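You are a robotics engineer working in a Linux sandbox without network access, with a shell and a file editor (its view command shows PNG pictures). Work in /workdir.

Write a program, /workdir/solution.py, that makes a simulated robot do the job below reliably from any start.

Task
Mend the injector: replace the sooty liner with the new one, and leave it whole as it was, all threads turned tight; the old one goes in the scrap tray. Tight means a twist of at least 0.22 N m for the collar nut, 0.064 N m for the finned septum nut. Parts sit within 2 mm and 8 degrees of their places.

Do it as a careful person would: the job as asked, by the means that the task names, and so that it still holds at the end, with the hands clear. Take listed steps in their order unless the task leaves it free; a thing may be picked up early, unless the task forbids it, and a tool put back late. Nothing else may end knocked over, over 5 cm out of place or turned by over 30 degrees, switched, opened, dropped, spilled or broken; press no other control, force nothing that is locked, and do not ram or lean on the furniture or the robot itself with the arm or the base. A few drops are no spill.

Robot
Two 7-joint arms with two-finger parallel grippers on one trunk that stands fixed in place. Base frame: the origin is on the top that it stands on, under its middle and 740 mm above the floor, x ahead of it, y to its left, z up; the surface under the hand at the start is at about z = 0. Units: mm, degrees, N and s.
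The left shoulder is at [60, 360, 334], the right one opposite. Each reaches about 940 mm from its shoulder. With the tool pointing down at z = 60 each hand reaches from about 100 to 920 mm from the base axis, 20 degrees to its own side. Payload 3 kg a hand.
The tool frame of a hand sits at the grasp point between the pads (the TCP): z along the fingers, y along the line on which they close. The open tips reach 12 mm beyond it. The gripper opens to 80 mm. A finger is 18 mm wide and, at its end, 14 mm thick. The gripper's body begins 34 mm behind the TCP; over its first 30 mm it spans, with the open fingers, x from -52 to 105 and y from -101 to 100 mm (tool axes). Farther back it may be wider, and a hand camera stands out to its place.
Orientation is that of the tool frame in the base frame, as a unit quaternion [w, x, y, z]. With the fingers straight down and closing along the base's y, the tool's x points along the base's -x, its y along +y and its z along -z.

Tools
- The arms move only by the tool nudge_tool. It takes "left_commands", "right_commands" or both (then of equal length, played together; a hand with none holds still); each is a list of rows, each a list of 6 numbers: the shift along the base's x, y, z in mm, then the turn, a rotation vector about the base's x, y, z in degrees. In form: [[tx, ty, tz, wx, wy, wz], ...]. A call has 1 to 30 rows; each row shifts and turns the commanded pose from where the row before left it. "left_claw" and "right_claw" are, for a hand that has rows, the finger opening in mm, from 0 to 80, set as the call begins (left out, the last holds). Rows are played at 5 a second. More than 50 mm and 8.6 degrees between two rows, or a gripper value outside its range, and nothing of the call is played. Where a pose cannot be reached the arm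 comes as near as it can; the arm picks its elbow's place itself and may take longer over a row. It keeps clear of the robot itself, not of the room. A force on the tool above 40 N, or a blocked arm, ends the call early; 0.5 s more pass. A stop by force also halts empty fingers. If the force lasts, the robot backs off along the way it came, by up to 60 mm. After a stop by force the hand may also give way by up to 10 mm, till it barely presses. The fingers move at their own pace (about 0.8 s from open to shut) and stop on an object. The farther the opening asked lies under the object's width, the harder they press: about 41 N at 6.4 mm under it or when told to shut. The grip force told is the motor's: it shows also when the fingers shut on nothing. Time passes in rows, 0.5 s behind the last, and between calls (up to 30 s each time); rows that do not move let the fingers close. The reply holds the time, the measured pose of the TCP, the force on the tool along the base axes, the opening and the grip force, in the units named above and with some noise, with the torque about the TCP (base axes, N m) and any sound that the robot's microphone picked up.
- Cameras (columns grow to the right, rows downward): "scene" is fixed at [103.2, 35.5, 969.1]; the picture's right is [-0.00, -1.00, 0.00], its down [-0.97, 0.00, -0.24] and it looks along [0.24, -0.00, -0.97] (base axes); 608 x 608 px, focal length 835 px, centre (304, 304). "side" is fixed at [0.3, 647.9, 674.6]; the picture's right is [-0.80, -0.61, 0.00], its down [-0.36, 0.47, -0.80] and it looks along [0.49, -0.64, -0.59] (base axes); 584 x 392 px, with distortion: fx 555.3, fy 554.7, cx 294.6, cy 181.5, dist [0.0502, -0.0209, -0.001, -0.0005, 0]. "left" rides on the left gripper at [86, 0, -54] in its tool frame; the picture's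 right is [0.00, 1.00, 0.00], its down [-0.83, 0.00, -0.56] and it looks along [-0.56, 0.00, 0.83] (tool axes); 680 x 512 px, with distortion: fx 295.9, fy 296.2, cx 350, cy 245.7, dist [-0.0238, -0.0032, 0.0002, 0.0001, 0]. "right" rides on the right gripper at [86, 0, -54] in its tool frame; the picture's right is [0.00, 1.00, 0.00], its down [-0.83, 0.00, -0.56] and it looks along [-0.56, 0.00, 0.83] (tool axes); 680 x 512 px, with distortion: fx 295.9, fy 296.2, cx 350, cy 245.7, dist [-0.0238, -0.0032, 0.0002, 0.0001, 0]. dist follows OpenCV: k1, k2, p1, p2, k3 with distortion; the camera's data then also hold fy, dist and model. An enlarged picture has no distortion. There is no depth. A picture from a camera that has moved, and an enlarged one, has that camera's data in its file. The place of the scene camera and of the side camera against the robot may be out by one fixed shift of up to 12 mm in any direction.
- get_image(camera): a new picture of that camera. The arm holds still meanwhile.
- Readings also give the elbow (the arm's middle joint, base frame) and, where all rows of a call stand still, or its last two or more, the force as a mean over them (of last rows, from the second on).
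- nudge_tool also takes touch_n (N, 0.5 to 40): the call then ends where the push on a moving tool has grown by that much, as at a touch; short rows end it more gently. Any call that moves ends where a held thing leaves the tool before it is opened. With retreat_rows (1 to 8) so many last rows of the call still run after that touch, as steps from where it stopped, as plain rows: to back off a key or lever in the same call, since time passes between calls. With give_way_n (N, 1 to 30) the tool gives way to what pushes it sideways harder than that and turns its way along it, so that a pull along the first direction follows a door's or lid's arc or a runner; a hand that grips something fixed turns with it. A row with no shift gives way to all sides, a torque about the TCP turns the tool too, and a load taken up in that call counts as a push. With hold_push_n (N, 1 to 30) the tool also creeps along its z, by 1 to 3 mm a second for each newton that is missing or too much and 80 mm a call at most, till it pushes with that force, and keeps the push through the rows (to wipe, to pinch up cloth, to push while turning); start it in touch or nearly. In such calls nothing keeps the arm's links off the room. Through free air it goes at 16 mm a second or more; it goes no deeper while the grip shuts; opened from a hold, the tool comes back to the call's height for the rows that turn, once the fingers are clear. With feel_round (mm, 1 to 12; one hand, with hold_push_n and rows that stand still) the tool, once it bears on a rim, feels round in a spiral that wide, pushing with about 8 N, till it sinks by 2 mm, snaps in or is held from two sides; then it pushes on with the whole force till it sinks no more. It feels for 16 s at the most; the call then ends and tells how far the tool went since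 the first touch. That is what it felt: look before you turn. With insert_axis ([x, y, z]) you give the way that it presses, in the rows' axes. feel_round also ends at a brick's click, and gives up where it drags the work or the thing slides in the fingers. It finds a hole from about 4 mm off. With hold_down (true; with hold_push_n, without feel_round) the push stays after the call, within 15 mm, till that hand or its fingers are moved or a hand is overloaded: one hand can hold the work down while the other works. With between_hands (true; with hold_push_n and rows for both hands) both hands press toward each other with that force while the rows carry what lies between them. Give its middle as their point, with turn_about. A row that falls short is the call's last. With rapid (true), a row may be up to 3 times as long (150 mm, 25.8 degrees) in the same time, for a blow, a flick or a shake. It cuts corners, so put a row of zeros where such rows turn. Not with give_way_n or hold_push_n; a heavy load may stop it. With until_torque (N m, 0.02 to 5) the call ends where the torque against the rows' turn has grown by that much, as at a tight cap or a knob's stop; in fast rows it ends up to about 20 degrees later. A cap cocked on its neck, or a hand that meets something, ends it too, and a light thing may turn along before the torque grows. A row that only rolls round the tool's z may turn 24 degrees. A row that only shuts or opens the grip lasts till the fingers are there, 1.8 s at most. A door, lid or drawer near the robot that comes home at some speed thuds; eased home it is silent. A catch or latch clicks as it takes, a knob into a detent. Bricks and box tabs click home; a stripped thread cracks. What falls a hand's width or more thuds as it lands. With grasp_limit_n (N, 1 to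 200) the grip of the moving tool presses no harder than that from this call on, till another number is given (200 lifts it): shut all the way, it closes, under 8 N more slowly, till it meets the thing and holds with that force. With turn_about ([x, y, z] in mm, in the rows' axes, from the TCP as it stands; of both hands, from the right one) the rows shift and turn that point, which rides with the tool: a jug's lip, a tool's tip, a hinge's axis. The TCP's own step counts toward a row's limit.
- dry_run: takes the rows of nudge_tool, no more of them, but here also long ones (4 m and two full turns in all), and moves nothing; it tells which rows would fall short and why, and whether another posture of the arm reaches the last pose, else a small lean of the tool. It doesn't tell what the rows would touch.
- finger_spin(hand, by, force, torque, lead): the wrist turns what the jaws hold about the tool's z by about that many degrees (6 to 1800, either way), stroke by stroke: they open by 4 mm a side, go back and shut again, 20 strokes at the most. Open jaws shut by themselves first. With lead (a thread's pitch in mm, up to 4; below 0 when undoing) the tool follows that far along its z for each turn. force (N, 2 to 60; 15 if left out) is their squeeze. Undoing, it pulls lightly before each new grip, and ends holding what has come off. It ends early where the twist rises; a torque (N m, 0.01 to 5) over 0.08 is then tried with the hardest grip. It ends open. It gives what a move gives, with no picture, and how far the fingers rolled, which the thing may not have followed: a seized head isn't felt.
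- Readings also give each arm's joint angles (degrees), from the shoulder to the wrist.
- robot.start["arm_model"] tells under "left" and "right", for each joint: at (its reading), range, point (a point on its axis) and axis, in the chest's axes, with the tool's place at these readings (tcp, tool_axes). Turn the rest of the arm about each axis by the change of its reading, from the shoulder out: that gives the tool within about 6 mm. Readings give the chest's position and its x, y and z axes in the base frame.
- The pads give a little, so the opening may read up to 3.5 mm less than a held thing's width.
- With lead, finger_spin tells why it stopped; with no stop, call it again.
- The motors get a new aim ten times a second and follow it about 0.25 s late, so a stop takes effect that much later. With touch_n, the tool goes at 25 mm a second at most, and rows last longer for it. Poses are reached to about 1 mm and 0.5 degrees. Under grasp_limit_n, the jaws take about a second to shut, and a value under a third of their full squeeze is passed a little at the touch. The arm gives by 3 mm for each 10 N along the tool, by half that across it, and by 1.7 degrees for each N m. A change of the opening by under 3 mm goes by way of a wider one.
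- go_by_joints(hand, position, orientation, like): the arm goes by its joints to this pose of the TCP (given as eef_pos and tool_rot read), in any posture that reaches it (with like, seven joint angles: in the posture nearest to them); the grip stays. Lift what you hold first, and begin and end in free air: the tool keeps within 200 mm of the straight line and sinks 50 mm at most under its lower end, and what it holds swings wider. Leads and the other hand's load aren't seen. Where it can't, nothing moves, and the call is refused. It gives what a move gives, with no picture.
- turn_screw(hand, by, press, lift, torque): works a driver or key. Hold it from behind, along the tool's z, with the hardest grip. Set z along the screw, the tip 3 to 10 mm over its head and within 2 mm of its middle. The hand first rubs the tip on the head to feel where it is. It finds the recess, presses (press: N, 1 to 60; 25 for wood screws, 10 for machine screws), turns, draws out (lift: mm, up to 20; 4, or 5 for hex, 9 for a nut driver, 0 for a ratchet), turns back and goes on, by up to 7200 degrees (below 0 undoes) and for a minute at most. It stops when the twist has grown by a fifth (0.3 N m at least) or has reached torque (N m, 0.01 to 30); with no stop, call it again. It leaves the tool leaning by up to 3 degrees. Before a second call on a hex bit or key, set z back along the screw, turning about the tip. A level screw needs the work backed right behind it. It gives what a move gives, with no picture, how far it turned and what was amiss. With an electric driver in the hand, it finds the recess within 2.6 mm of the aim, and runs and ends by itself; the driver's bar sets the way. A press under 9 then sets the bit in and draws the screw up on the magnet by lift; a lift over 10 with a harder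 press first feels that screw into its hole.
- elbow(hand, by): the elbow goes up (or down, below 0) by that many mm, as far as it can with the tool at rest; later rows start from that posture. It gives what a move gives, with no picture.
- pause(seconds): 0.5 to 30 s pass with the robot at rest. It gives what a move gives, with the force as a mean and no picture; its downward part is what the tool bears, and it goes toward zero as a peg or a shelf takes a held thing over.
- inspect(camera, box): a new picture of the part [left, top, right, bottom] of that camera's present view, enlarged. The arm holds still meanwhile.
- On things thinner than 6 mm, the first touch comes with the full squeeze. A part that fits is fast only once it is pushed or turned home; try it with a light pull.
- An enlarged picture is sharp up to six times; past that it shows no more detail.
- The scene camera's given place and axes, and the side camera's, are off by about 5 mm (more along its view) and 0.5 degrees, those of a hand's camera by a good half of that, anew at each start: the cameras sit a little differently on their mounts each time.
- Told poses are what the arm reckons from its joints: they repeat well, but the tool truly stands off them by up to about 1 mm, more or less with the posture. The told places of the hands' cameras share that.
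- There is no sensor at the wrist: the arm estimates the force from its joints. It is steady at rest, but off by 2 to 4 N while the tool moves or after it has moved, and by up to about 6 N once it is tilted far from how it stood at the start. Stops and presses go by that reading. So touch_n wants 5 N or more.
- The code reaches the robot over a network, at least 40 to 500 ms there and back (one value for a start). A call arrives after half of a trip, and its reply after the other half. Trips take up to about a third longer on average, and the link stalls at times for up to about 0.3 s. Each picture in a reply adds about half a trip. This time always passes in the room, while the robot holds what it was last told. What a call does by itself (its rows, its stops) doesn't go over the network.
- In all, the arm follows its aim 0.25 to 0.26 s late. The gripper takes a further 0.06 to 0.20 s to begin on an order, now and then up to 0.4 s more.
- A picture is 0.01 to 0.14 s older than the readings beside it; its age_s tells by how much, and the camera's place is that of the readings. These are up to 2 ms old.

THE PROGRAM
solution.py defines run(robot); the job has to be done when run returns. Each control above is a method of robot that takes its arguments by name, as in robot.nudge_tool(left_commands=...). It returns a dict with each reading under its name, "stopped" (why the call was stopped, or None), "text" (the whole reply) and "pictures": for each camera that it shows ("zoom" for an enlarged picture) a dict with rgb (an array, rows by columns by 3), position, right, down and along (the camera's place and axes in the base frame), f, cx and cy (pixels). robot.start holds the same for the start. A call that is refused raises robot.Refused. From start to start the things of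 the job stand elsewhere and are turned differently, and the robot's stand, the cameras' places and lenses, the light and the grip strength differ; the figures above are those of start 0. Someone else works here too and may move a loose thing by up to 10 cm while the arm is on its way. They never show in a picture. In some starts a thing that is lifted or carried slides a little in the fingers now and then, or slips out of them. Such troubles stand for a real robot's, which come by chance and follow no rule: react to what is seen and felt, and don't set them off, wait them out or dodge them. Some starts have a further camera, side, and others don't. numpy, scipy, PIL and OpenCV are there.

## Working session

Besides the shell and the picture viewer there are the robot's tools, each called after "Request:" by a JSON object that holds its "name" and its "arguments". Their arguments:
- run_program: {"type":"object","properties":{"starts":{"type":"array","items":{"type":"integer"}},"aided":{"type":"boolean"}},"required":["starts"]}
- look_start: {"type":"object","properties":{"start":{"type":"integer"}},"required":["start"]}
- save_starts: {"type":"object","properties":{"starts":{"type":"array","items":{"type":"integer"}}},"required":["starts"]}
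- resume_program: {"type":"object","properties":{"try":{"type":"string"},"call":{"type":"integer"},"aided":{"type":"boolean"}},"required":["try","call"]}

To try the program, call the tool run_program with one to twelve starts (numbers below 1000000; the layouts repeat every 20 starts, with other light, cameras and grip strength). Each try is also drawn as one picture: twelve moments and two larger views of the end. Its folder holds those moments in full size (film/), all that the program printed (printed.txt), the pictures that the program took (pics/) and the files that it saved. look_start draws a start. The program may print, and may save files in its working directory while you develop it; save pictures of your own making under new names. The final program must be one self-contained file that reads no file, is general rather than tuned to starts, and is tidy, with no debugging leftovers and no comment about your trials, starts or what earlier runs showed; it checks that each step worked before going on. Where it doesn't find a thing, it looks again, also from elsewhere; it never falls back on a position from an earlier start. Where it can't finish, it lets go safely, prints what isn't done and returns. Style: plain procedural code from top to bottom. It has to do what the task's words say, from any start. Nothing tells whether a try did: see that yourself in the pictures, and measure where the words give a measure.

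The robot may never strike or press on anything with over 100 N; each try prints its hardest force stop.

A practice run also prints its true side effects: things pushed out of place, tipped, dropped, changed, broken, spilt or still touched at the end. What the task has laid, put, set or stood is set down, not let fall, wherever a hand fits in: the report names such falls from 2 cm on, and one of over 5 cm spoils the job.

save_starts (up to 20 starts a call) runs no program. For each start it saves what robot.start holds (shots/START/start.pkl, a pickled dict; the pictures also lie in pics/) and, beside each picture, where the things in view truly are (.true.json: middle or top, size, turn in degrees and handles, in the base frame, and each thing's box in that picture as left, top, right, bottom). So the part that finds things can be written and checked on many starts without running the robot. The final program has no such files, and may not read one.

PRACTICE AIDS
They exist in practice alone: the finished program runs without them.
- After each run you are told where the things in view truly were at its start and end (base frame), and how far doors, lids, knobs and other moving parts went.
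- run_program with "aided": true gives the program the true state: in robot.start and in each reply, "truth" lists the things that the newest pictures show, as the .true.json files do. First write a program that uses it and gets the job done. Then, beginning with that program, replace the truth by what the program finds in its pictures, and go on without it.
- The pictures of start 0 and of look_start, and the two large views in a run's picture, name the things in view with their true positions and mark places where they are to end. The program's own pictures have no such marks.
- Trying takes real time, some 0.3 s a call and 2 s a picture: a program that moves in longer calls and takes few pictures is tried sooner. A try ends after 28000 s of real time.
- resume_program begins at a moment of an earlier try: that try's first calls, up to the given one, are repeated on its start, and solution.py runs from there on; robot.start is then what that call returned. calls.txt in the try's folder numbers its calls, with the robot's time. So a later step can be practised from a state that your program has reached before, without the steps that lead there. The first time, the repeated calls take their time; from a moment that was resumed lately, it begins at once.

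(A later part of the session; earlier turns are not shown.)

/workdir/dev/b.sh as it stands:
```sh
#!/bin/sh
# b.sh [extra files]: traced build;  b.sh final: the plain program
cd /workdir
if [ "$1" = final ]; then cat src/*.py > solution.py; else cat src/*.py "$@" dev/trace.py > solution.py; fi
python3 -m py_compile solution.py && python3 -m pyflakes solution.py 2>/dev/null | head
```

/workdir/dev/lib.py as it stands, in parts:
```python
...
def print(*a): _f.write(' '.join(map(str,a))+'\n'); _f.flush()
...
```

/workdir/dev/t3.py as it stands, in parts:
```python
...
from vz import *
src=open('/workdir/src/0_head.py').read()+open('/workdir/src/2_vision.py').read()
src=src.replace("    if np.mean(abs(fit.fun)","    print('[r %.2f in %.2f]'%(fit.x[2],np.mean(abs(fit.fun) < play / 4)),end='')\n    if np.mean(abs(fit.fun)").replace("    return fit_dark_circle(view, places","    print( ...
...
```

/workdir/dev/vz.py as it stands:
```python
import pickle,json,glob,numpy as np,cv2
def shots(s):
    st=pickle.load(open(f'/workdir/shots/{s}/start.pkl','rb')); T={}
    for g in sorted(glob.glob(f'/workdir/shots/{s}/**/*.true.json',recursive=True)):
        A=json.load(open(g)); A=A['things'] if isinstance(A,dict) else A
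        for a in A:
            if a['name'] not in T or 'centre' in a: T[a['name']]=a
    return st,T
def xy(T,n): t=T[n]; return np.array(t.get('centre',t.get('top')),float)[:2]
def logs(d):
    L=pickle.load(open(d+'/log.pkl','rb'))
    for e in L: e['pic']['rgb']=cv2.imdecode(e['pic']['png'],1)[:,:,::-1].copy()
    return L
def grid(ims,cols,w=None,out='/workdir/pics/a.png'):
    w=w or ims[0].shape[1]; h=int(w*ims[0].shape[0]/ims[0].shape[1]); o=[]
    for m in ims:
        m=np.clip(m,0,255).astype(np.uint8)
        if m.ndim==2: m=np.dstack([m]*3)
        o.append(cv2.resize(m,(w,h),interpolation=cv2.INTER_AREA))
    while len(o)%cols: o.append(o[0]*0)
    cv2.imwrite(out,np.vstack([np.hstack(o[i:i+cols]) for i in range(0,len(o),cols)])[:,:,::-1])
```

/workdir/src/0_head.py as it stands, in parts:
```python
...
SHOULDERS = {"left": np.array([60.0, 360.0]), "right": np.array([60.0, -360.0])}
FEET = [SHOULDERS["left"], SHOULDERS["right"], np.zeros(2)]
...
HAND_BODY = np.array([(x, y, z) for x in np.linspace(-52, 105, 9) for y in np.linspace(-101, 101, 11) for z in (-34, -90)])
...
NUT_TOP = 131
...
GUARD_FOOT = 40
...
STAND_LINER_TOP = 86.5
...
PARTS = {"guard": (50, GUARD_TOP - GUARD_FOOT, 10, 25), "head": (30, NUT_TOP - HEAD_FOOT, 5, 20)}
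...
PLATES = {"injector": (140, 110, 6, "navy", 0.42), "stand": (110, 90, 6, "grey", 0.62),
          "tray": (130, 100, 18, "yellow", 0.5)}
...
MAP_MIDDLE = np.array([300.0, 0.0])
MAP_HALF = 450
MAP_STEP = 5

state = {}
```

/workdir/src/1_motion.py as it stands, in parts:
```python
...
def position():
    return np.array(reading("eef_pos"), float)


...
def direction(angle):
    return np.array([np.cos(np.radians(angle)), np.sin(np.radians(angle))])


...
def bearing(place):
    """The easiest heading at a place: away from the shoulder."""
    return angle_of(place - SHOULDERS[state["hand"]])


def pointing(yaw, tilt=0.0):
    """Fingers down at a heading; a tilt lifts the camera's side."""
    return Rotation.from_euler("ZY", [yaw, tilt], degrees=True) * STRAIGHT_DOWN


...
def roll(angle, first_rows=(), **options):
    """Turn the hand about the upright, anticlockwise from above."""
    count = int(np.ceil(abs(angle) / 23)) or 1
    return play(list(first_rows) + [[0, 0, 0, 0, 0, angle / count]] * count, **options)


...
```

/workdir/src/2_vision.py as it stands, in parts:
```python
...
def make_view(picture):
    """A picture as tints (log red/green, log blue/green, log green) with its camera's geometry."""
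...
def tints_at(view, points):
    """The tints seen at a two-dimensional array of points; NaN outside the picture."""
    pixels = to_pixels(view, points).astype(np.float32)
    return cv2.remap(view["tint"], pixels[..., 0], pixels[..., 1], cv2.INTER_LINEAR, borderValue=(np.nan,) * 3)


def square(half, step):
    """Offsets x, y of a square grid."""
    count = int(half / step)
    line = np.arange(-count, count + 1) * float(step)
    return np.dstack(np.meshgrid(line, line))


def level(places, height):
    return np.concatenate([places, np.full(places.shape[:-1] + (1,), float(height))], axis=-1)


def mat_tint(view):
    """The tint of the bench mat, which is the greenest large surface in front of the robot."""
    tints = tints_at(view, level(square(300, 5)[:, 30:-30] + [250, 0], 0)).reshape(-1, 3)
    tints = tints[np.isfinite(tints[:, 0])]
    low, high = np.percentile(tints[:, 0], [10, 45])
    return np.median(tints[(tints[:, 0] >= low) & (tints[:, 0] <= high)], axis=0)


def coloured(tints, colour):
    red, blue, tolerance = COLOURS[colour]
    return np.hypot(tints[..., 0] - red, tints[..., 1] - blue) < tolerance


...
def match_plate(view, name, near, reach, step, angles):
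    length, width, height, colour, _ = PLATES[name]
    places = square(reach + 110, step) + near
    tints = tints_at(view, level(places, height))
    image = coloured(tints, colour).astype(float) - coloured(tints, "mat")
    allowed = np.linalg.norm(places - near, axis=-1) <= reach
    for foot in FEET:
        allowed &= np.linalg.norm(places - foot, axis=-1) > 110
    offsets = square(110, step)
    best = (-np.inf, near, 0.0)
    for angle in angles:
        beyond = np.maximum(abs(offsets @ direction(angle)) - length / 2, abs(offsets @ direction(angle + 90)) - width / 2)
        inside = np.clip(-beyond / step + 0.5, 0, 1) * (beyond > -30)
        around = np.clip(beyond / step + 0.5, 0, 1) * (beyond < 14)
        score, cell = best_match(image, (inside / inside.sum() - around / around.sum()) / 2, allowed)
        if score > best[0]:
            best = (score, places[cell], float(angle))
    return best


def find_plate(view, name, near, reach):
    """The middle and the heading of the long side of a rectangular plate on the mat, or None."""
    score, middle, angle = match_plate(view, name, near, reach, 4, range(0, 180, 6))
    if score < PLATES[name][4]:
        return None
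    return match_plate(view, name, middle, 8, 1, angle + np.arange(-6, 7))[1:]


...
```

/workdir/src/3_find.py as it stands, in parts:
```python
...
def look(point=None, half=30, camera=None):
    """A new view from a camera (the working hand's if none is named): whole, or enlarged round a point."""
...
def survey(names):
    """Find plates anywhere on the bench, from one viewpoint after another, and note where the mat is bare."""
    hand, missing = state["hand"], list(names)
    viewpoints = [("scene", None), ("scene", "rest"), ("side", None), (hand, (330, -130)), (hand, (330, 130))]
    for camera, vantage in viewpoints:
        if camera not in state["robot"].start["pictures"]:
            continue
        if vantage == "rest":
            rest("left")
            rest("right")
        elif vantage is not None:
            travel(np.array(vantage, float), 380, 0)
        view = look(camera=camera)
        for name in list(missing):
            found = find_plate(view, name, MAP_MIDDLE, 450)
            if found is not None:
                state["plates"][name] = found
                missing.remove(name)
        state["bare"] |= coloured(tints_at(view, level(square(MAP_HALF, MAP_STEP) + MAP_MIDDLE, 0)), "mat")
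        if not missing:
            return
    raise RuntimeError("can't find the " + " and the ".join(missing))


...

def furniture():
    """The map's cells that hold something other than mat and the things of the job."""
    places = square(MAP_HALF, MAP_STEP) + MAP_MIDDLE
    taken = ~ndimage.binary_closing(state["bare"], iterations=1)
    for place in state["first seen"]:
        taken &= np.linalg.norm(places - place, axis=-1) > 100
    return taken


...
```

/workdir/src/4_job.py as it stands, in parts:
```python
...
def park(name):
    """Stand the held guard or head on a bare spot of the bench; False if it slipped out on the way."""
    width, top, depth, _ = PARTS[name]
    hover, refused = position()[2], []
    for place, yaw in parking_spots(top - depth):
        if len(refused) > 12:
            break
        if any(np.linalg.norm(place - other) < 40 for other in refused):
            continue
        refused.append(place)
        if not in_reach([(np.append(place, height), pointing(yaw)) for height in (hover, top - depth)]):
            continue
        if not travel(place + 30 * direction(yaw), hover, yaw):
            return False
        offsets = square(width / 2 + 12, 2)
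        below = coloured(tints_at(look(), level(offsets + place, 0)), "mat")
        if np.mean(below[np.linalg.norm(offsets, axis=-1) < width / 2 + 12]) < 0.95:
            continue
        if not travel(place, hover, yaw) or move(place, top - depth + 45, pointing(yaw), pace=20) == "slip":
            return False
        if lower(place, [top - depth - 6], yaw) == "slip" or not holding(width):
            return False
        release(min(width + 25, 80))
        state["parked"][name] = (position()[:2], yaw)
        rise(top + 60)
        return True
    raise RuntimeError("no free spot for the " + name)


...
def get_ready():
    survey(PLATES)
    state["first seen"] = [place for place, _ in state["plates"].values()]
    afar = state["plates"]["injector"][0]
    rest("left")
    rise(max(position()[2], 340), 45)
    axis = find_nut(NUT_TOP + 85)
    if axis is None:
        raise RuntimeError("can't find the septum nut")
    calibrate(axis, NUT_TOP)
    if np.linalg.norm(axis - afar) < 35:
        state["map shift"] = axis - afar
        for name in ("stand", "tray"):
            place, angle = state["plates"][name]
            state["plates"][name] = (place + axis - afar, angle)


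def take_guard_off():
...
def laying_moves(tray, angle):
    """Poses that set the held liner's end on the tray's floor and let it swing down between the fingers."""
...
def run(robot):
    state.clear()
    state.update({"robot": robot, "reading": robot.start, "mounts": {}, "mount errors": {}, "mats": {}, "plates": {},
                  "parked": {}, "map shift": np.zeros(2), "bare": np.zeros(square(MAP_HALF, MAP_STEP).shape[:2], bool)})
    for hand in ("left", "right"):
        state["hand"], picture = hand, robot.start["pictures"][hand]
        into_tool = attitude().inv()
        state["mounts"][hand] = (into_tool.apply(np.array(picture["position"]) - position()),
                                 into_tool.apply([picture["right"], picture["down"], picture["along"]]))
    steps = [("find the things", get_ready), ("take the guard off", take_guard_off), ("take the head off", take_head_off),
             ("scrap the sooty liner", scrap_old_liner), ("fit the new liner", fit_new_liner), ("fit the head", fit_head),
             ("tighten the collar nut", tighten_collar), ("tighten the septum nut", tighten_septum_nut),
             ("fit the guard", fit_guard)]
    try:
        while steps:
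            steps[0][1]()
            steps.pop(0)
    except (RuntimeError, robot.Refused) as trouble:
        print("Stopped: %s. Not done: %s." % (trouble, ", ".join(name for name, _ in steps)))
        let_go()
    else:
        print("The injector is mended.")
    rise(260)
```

View /workdir/pics/a.png

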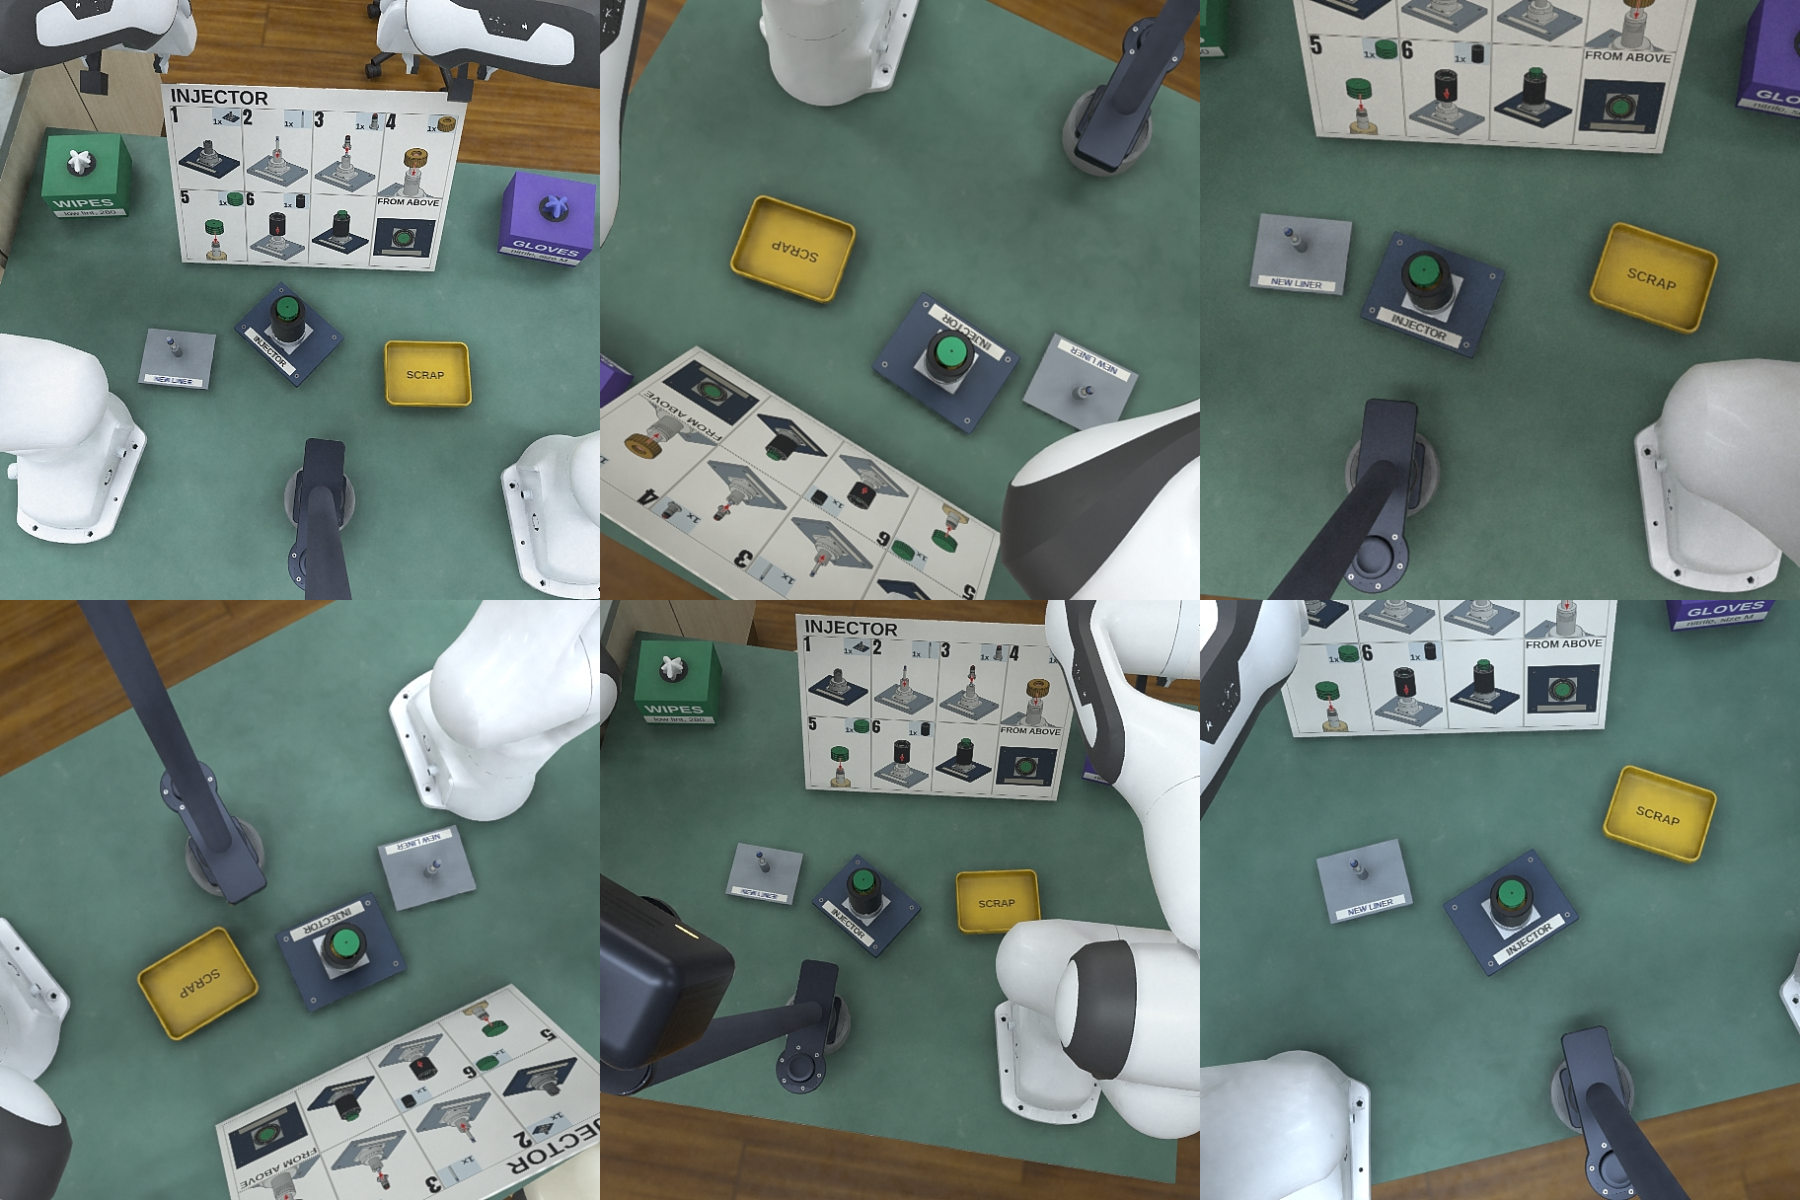

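```bash
cd /workdir && python3 - <<'E'
s=open('src/3_find.py').read()
a=s.index('def furniture():')
s=s[:a]+'''def note_bench(view):
    """Add to the map where a view shows bare mat, and where a white sheet."""
    tints = tints_at(view, level(MAP_PLACES, 0))
    state["bare"] |= coloured(tints, "mat")
    state["white"] |= coloured(tints, "grey") & (tints[..., 2] > 0.3)


def furniture():
    """The map's cells that hold something other than mat and the things of the job."""
    taken = ~ndimage.binary_opening(ndimage.binary_closing(state["bare"]), iterations=2)
    for place in state["first seen"]:
        taken &= np.linalg.norm(MAP_PLACES - place, axis=-1) > 100
    return taken


def on_map(grid, places):
    cells = np.clip(np.rint((places - MAP_PLACES[0, 0]) / MAP_STEP), 0, len(grid) - 1).astype(int)
    return grid[cells[..., 1], cells[..., 0]]


def skyline():
    """How high the furniture may stand over each cell of the map: the leaflet leans back, boxes rise at once."""
    taken = furniture()
    sheet = ndimage.binary_dilation(ndimage.binary_opening(state["white"], iterations=3), iterations=9)
    slope = 2 * MAP_STEP * ndimage.distance_transform_edt(ndimage.binary_dilation(taken, iterations=2))
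    return np.clip(slope, 100 * ndimage.binary_dilation(taken & ~sheet, iterations=3), 270)


def headroom(pose, heights):
    """How far the hand's body stays above what stands on the bench."""
    points = pose[0] + pose[1].apply(HAND_BODY)
    floor = on_map(heights, points[:, :2])
    injector = state["plates"]["injector"][0]
    posts = [(injector, 17, NUT_TOP), (injector, 35, GUARD_FOOT), (state["plates"]["stand"][0], 12, STAND_LINER_TOP)]
    posts += [(place, PARTS[name][0] / 2, PARTS[name][1]) for name, (place, _) in state["parked"].items()]
    for place, radius, top in posts:
        floor = np.maximum(floor, top * (np.linalg.norm(points[:, :2] - place, axis=1) < radius + 22))
    return np.min(points[:, 2] - floor)


def beyond_plate(offsets, name, angle):
    """How far points, given from a plate's middle, lie outside its outline."""
    length, width = PLATES[name][:2]
    return np.maximum(abs(offsets @ direction(angle)) - length / 2, abs(offsets @ direction(angle + 90)) - width / 2)


def parking_spots(height):
    """Bare places with a heading at which the hand can come down to that height, the best first."""
    places = MAP_PLACES[::2, ::2].reshape(-1, 2)
    injector, stand, tray = (state["plates"][name][0] for name in ("injector", "stand", "tray"))

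    def away(point):
        return np.linalg.norm(places - point, axis=-1)

    def short_of(point, distance):
        return np.maximum(distance - away(point), 0)

    share = np.clip((places - stand) @ (injector - stand) / np.sum((injector - stand) ** 2), 0, 1)
    gaps = [on_map(MAP_STEP * ndimage.distance_transform_edt(~furniture()), places) - 42,
            away(stand + share[:, None] * (injector - stand)) - 65,
            away(FEET[2]) - 150, away(SHOULDERS["right"]) - 260, away(SHOULDERS["left"]) - 230]
    gaps += [beyond_plate(places - place, name, angle) - 42 for name, (place, angle) in state["plates"].items()]
    gaps += [away(place) - 90 for place, _ in state["parked"].values()]
    gap = np.min(gaps, axis=0)
    cost = (away(injector) - 4 * np.minimum(gap, 20) + 2 * short_of(tray, 180) + short_of(SHOULDERS["right"], 380)
            + short_of(SHOULDERS["left"], 330) + 2 * short_of(FEET[2], 220))
    heights = skyline()
    for index in np.argsort(cost):
        if gap[index] > 0:
            for yaw in bearing(places[index]) + np.array([0, -25, 25, -50, 50]):
                if headroom((np.append(places[index], height), pointing(yaw)), heights) > 10:
                    yield places[index], yaw
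                    break
'''
s=s.replace('''        state["bare"] |= coloured(tints_at(view, level(square(MAP_HALF, MAP_STEP) + MAP_MIDDLE, 0)), "mat")
''','''        note_bench(view)
''').replace(", and note where the mat is bare.",".")
open('src/3_find.py','w').write(s)
s=open('src/2_vision.py').read()
s=s.replace("length, width, height, colour, _ = PLATES[name]","height, colour = PLATES[name][2:4]")
s=s.replace("beyond = np.maximum(abs(offsets @ direction(angle)) - length / 2, abs(offsets @ direction(angle + 90)) - width / 2)","beyond = beyond_plate(offsets, name, angle)")
open('src/2_vision.py','w').write(s)
s=open('src/0_head.py').read()
s=s.replace("MAP_HALF = 450\nMAP_STEP = 5\n","MAP_STEP = 5\nMAP_PLACES = MAP_MIDDLE + MAP_STEP * np.dstack(np.meshgrid(np.arange(-90, 91), np.arange(-90, 91)))\n")
open('src/0_head.py','w').write(s)
s=open('src/4_job.py').read()
s=s.replace('''        state["map shift"] = axis - afar
''','''        for layer in ("bare", "white"):
            state[layer] = np.roll(state[layer], np.rint((axis - afar) / MAP_STEP).astype(int), axis=(1, 0))
''')
s=s.replace('''    state["first seen"] = [place for place, _ in state["plates"].values()]
''','').replace('''            state["plates"][name] = (place + axis - afar, angle)
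''','''            state["plates"][name] = (place + axis - afar, angle)
    state["first seen"] = [afar] + [place for place, _ in state["plates"].values()]
''')
s=s.replace('''"parked": {}, "map shift": np.zeros(2), "bare": np.zeros(square(MAP_HALF, MAP_STEP).shape[:2], bool)})''','''"parked": {}, "bare": np.zeros(MAP_PLACES.shape[:2], bool), "white": np.zeros(MAP_PLACES.shape[:2], bool)})''')
s=s.replace('''    hover, refused = position()[2], []
''','''    hover, refused = position()[2], []
    note_bench(look())
''')
open('src/4_job.py','w').write(s)
E
cat > dev/t4.py <<'E'
import sys,time; sys.path.insert(0,'/workdir/dev')
from vz import *
exec(''.join(open(f).read() for f in sorted(glob.glob('/workdir/src/*.py'))))
def in_reach(p): return True
ims=[]
def C(p): return tuple(map(int,((p-MAP_PLACES[0,0])/5)))
for s in range(20):
    st,T=shots(s); v=make_view(st['pictures']['scene']); v['tint']-=mat_tint(v)
    state.update({'hand':'right','parked':{},'plates':{n:find_plate(v,n,MAP_MIDDLE,450) for n in PLATES},"bare": np.zeros(MAP_PLACES.shape[:2], bool), "white": np.zeros(MAP_PLACES.shape[:2], bool)})
    note_bench(v); state['first seen']=[p for p,_ in state['plates'].values()]
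    im=np.dstack([skyline()*.9]*3).astype(np.uint8).copy(); im[~state['bare']&~furniture()]=(0,0,160)
    out=[]
    for n in PARTS:
        sp=list(parking_spots(PARTS[n][1]-PARTS[n][2])); out.append((len(sp),)+(sp[0] if sp else ()))
        for p,y in sp: c=C(p); im[c[1],c[0]]=(0,255,0) if n=='guard' else (255,255,0)
        if not sp: continue
        state['parked'][n]=sp[0]; cv2.circle(im,C(sp[0][0]),PARTS[n][0]//10,(255,0,0),-1)
    ps=laying_moves(*state['plates']['tray']); room=min(headroom(p,skyline()) for p in ps)
    for q in ps[-1][0]+ps[-1][1].apply(HAND_BODY): c=C(q[:2]); im[c[1],c[0]]=(255,0,255)
    print(s,[(o[0],o[1].tolist(),round(o[2])) if o[0] else None for o in out],'lay room',round(room)); ims.append(cv2.resize(im[::-1,::-1].transpose(1,0,2),None,fx=2,fy=2,interpolation=cv2.INTER_NEAREST))
grid(ims,5,362)
E
time python3 dev/t4.py
```

```text
0 [(477, [280.0, 130.0], 16), (292, [240.0, 20.0], 65)] lay room 62
1 [(440, [380.0, 50.0], 102), (166, [220.0, 180.0], 23)] lay room 17
2 [(221, [390.0, 160.0], 33), (156, [410.0, 10.0], -3)] lay room 62
3 [(293, [210.0, 70.0], 21), (111, [360.0, 270.0], 40)] lay room 62
4 [(291, [230.0, -20.0], 13), (128, [420.0, 190.0], 7)] lay room 62
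5 [(563, [230.0, 20.0], 41), (295, [200.0, -110.0], 36)] lay room 62
6 [(98, [290.0, 240.0], 19), (55, [300.0, -80.0], -1)] lay room 11
7 [(300, [420.0, 280.0], 11), (283, [210.0, 120.0], 23)] lay room 62
8 [(519, [430.0, 110.0], 2), (386, [190.0, -20.0], 69)] lay room 62
9 [(235, [420.0, 200.0], 32), (217, [200.0, 120.0], 24)] lay room 62
10 [(273, [390.0, 210.0], 35), (245, [200.0, 40.0], 21)] lay room 62
11 [(376, [370.0, -40.0], -4), (238, [390.0, 180.0], 9)] lay room 11
12 [(217, [220.0, 0.0], 16), (59, [200.0, -110.0], 61)] lay room 62
13 [(91, [310.0, -100.0], 96), (5, [170.0, -120.0], 40)] lay room 53
14 [(219, [320.0, -10.0], 103), (79, [180.0, -70.0], 118)] lay room 62
15 [(220, [400.0, 70.0], 52), (59, [230.0, -40.0], 12)] lay room 25
16 [(1, [280.0, 290.0], 46), None] lay room -38
17 [(340, [220.0, 120.0], 22), (240, [200.0, 10.0], 94)] lay room 11
18 [(703, [340.0, 90.0], 108), (297, [310.0, -20.0], 54)] lay room 62
19 [(591, [260.0, 50.0], 14), (255, [450.0, -110.0], 8)] lay room 11
real	0m37.618s
user	0m37.414s
sys	0m0.235s
```

View /workdir/pics/a.png

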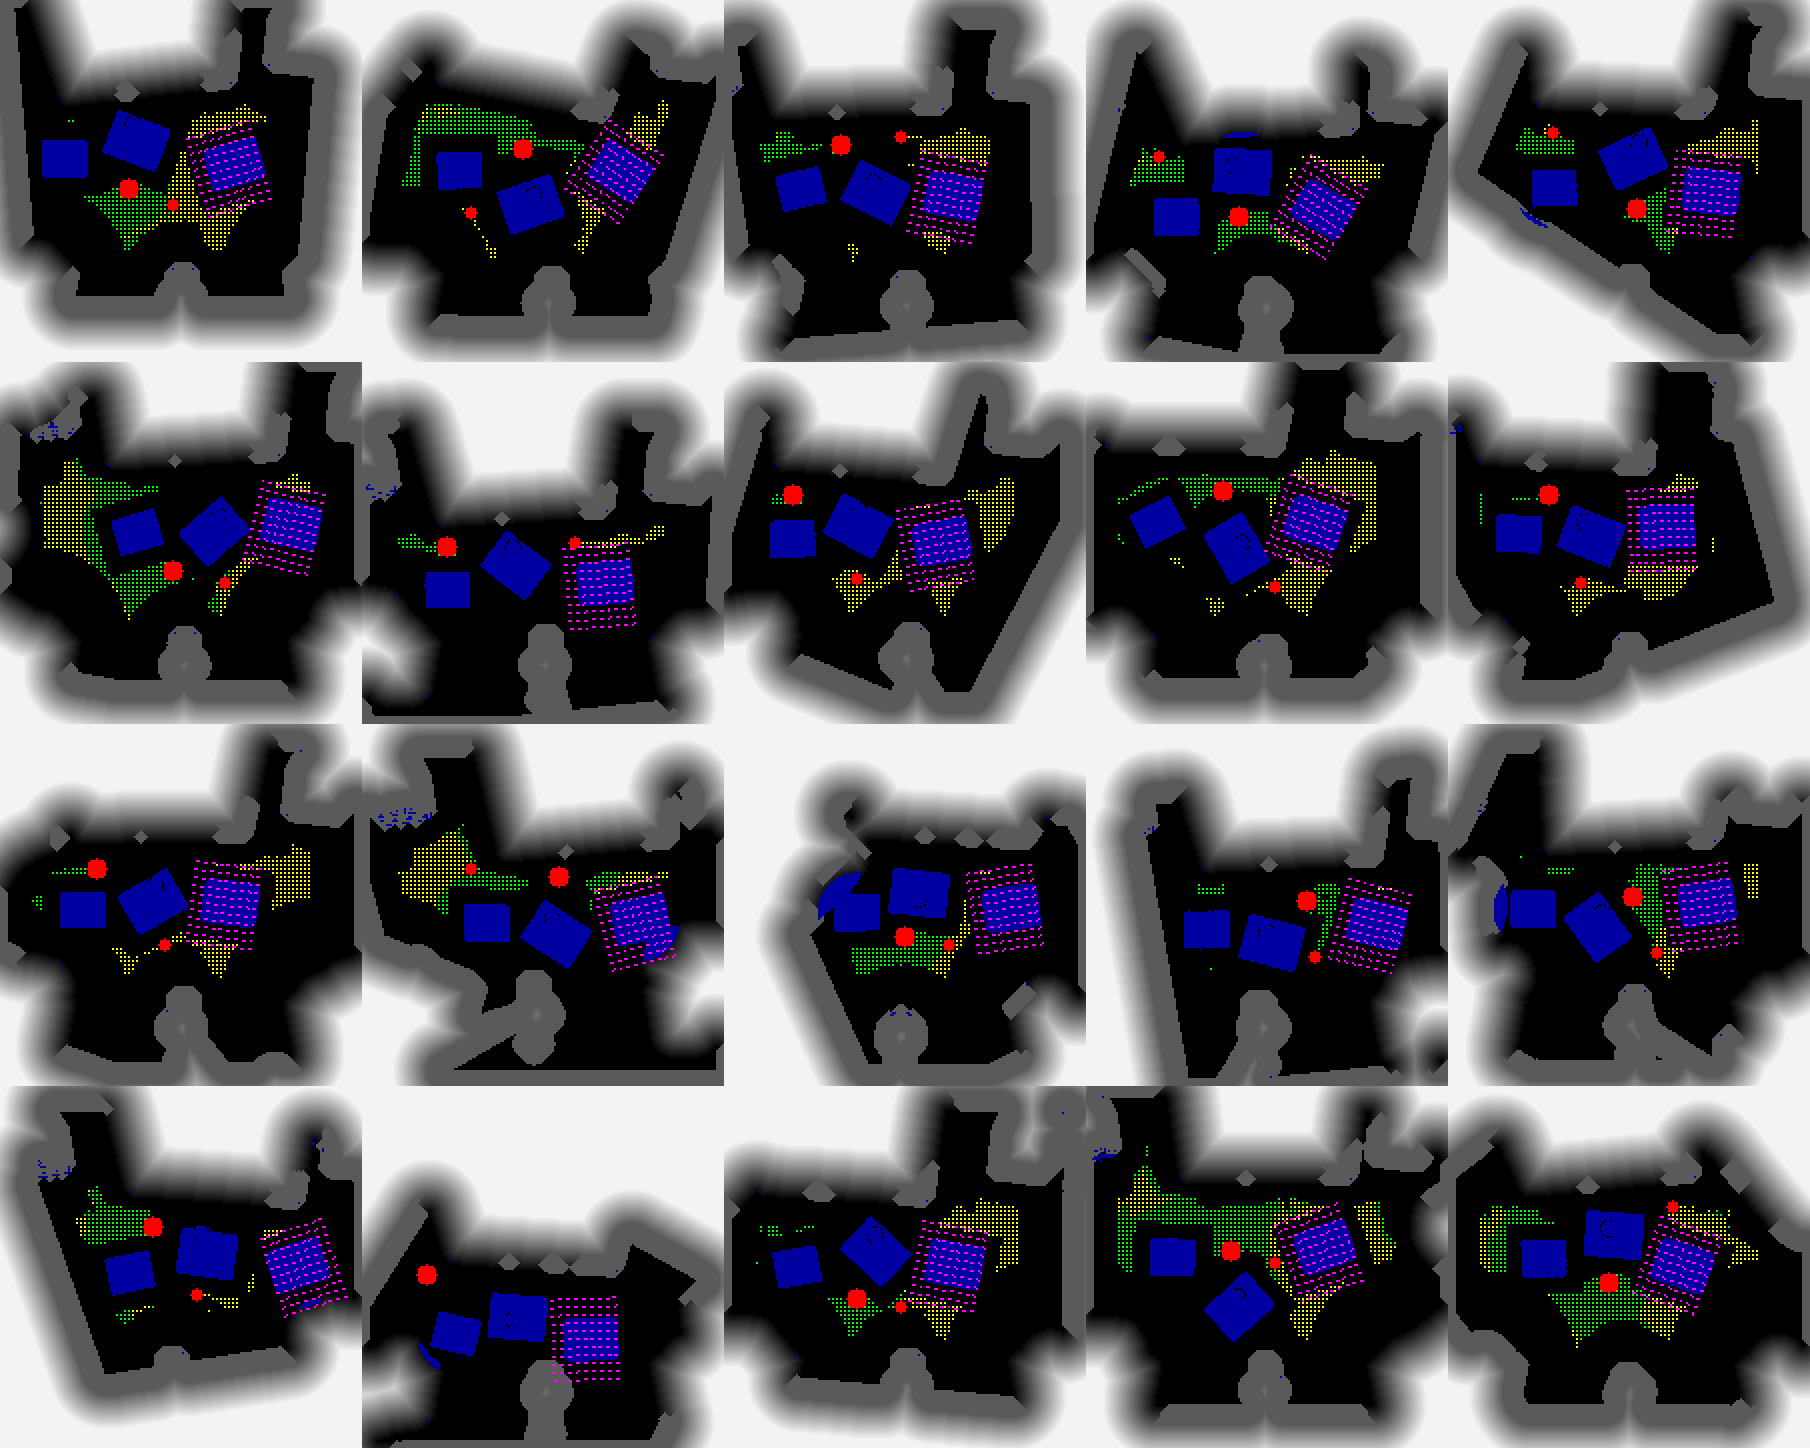

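```bash
cd /workdir && python3 - <<'E'
s=open('src/3_find.py').read()
s=s.replace('''    sheet = ndimage.binary_dilation(ndimage.binary_opening(state["white"], iterations=3), iterations=9)
''','''    sheet = ndimage.maximum_filter(ndimage.uniform_filter(state["white"].astype(float), 13) > 0.4, 19)
''')
open('src/3_find.py','w').write(s)
E
python3 dev/t4.py | tail -20; dev/b.sh
```

```text
0 [(551, [280.0, 130.0], 16), (358, [470.0, -20.0], 15)] lay room 62
1 [(549, [380.0, 50.0], 102), (227, [380.0, -60.0], 68)] lay room 62
2 [(372, [390.0, 160.0], 33), (225, [410.0, 10.0], -3)] lay room 62
3 [(364, [210.0, 70.0], 21), (171, [360.0, 270.0], 40)] lay room 62
4 [(368, [230.0, -20.0], 13), (183, [430.0, 140.0], 3)] lay room 62
5 [(633, [230.0, 20.0], 41), (341, [200.0, -110.0], 36)] lay room 62
6 [(165, [310.0, -60.0], 25), (68, [310.0, 320.0], 45)] lay room -12
7 [(303, [420.0, 280.0], 11), (284, [210.0, 120.0], 23)] lay room 62
8 [(607, [420.0, 130.0], 104), (393, [190.0, -20.0], 69)] lay room 62
9 [(342, [420.0, 200.0], 32), (269, [200.0, 120.0], 24)] lay room 62
10 [(372, [390.0, 210.0], 35), (296, [200.0, 40.0], 21)] lay room 62
11 [(462, [370.0, -70.0], -7), (255, [390.0, 180.0], 9)] lay room 11
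12 [(261, [220.0, 0.0], 16), (100, [200.0, -110.0], 61)] lay room 62
13 [(169, [310.0, -100.0], 96), (28, [170.0, -120.0], 40)] lay room 53
14 [(306, [320.0, -10.0], 103), (124, [180.0, -70.0], 118)] lay room 62
15 [(259, [400.0, 70.0], 52), (94, [230.0, -40.0], 12)] lay room 25
16 [(43, [240.0, 200.0], 72), (36, [240.0, -70.0], 8)] lay room -38
17 [(439, [220.0, 120.0], 22), (283, [200.0, 10.0], 94)] lay room 11
18 [(796, [340.0, 90.0], 108), (352, [310.0, -20.0], 54)] lay room 62
19 [(620, [260.0, 50.0], 14), (267, [450.0, -110.0], 8)] lay room 11
```

Request:
{"name": "run_program", "arguments": {"starts": [0,1,5,8], "aided": true}}

```text
start 0: the program ran to its end; ended at 146 s after 106 calls; force stops 0; side effects: none; picture: runs/013_start0/film.png
truly, at the start (base frame, mm): injector base middle [385.0, 111.0, 42.0], turned -110.0 degrees; liner middle [348.0, 290.0, 47.0], turned -90.0 degrees; injector head middle [385.0, 111.0, 102.0], turned -110.0 degrees; collar nut middle [385.0, 111.0, 83.0], turned -110.0 degrees; finned septum nut middle [385.0, 111.0, 123.0], turned -110.0 degrees; heat guard middle [385.0, 111.0, 77.0], turned -110.0 degrees; scrap tray top [327.0, -129.0, 4.0], turned -74.0 degrees; injector leaflet middle [601.0, 98.0, 133.0], turned -83.0 degrees; purple glove carton middle [630.0, -285.0, 35.0], turned -96.0 degrees; green wipes box middle [630.0, 485.0, 40.0], turned -82.0 degrees; new liner stand middle [340.0, 290.0, 21.0], turned -90.0 degrees; scrap tray middle [327.0, -129.0, 11.0], turned -74.0 degrees
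truly, at the end (base frame, mm): injector base middle [385.0, 111.0, 42.0], turned -110.0 degrees; liner middle [348.0, 290.0, 47.0], turned -90.0 degrees; injector head middle [461.0, -20.0, 22.0], turned -150.0 degrees; collar nut middle [461.0, -19.0, 9.0], turned -180.0 degrees; finned septum nut middle [461.0, -20.0, 43.0], turned -150.0 degrees; heat guard middle [251.0, 91.0, 37.0], turned -123.0 degrees; sooty liner middle [385.0, 111.0, 61.0], turned -110.0 degrees; scrap tray top [327.0, -129.0, 4.0], turned -74.0 degrees; injector leaflet middle [601.0, 98.0, 133.0], turned -83.0 degrees; new liner stand middle [340.0, 290.0, 21.0], turned -90.0 degrees; scrap tray middle [327.0, -129.0, 11.0], turned -74.0 degrees; green wipes box middle [630.0, 485.0, 40.0], turned -82.0 degrees
Stopped: can't find the sooty liner. Not done: scrap the sooty liner, fit the new liner, fit the head, tighten the collar nut, tighten the septum nut, fit the guard.

start 1: the program ran to its end; ended at 39 s after 34 calls; force stops 0; side effects: none; picture: runs/013_start1/film.png
truly, at the start (base frame, mm): injector base middle [240.0, 44.0, 42.0], turned -70.0 degrees; liner middle [332.0, 220.0, 47.0], turned -88.0 degrees; collar nut middle [240.0, 44.0, 83.0], turned -70.0 degrees; finned septum nut middle [240.0, 44.0, 123.0], turned -70.0 degrees; heat guard middle [240.0, 44.0, 77.0], turned -70.0 degrees; scrap tray top [322.0, -175.0, 4.0], turned -122.0 degrees; purple glove carton middle [630.0, -335.0, 35.0], turned -96.0 degrees; injector leaflet middle [593.0, 50.0, 133.0], turned -101.0 degrees; green wipes box middle [630.0, 435.0, 40.0], turned -82.0 degrees; new liner stand middle [324.0, 220.0, 21.0], turned -88.0 degrees
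truly, at the end (base frame, mm): injector base middle [240.0, 44.0, 42.0], turned -70.0 degrees; liner middle [332.0, 220.0, 47.0], turned -88.0 degrees; injector head middle [240.0, 44.0, 102.0], turned -70.0 degrees; collar nut middle [240.0, 44.0, 83.0], turned -70.0 degrees; finned septum nut middle [240.0, 44.0, 123.0], turned -70.0 degrees; heat guard middle [240.0, 44.0, 77.0], turned -70.0 degrees; scrap tray top [322.0, -175.0, 4.0], turned -122.0 degrees; new liner stand middle [324.0, 220.0, 21.0], turned -88.0 degrees; injector leaflet middle [593.0, 50.0, 133.0], turned -101.0 degrees; scrap tray middle [322.0, -175.0, 11.0], turned -122.0 degrees; green wipes box middle [630.0, 435.0, 40.0], turned -82.0 degrees
Stopped: can't find the guard standing on the bench. Not done: take the guard off, take the head off, scrap the sooty liner, fit the new liner, fit the head, tighten the collar nut, tighten the septum nut, fit the guard.

start 5: the program ran to its end; ended at 151 s after 106 calls; force stops 0; side effects: none; picture: runs/013_start5/film.png
truly, at the start (base frame, mm): injector base middle [332.0, -74.0, 42.0], turned -49.0 degrees; liner middle [339.0, 118.0, 47.0], turned -74.0 degrees; collar nut middle [332.0, -74.0, 83.0], turned -49.0 degrees; finned septum nut middle [332.0, -74.0, 123.0], turned -49.0 degrees; heat guard middle [332.0, -74.0, 77.0], turned -49.0 degrees; scrap tray top [348.0, -262.0, 4.0], turned -103.0 degrees; injector leaflet middle [604.0, -18.0, 133.0], turned -86.0 degrees; purple glove carton middle [630.0, -435.0, 35.0], turned -96.0 degrees; green wipes box middle [630.0, 335.0, 40.0], turned -82.0 degrees; new liner stand middle [331.0, 116.0, 21.0], turned -74.0 degrees; scrap tray middle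 [348.0, -262.0, 11.0], turned -103.0 degrees
truly, at the end (base frame, mm): injector base middle [332.0, -74.0, 42.0], turned -49.0 degrees; liner middle [339.0, 118.0, 47.0], turned -74.0 degrees; collar nut middle [199.0, -101.0, 9.0], turned -77.0 degrees; finned septum nut middle [199.0, -101.0, 43.0], turned -59.0 degrees; heat guard middle [230.0, 30.0, 37.0], turned -54.0 degrees; sooty liner middle [332.0, -74.0, 61.0], turned -50.0 degrees; scrap tray top [348.0, -262.0, 4.0], turned -103.0 degrees; injector leaflet middle [604.0, -18.0, 133.0], turned -86.0 degrees; new liner stand middle [331.0, 116.0, 21.0], turned -74.0 degrees; scrap tray middle [348.0, -262.0, 11.0], turned -103.0 degrees; centrifuge stop key middle [502.0, 754.0, 166.0], slid to -0.0 (shut 0.0, open 2.0); centrifuge start key middle [502.0, 794.0, 166.0], slid to -0.0 (shut 0.0, open 2.0)
truly, parts that move: centrifuge stop key slides from 0 (shut) to 2 (open) mm: -0 at the start, -0 to -0 on the way, -0 at the end; centrifuge start key slides from 0 (shut) to 2 (open) mm: -0 at the start, -0 to -0 on the way, -0 at the end
Stopped: can't find the sooty liner. Not done: scrap the sooty liner, fit the new liner, fit the head, tighten the collar nut, tighten the septum nut, fit the guard.

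start 8: the program ran to its end; ended at 167 s after 106 calls; force stops 0; side effects: none; picture: runs/013_start8/film.png
truly, at the start (base frame, mm): injector base middle [284.0, 65.0, 42.0], turned -150.0 degrees; liner middle [353.0, 262.0, 47.0], turned -63.0 degrees; collar nut middle [284.0, 65.0, 83.0], turned -150.0 degrees; finned septum nut middle [284.0, 65.0, 123.0], turned -150.0 degrees; heat guard middle [284.0, 65.0, 77.0], turned -150.0 degrees; scrap tray top [345.0, -124.0, 4.0], turned -109.0 degrees; green wipes box middle [630.0, 485.0, 40.0], turned -82.0 degrees; injector leaflet middle [621.0, 173.0, 133.0], turned -90.0 degrees; purple glove carton middle [630.0, -285.0, 35.0], turned -96.0 degrees; new liner stand middle [346.0, 259.0, 21.0], turned -63.0 degrees; scrap tray middle [345.0, -124.0, 11.0], turned -109.0 degrees
truly, at the end (base frame, mm): injector base middle [284.0, 65.0, 42.0], turned -150.0 degrees; liner middle [353.0, 262.0, 47.0], turned -63.0 degrees; collar nut middle [190.0, -31.0, 9.0], turned -166.0 degrees; finned septum nut middle [190.0, -31.0, 43.0], turned -143.0 degrees; heat guard middle [421.0, 99.0, 37.0], turned -110.0 degrees; sooty liner middle [284.0, 65.0, 61.0], turned -150.0 degrees; scrap tray top [345.0, -124.0, 4.0], turned -109.0 degrees; new liner stand middle [346.0, 259.0, 21.0], turned -63.0 degrees; scrap tray middle [345.0, -124.0, 11.0], turned -109.0 degrees; injector leaflet middle [621.0, 173.0, 133.0], turned -90.0 degrees; green wipes box middle [630.0, 485.0, 40.0], turned -82.0 degrees
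Stopped: can't find the sooty liner. Not done: scrap the sooty liner, fit the new liner, fit the head, tighten the collar nut, tighten the septum nut, fit the guard.
```

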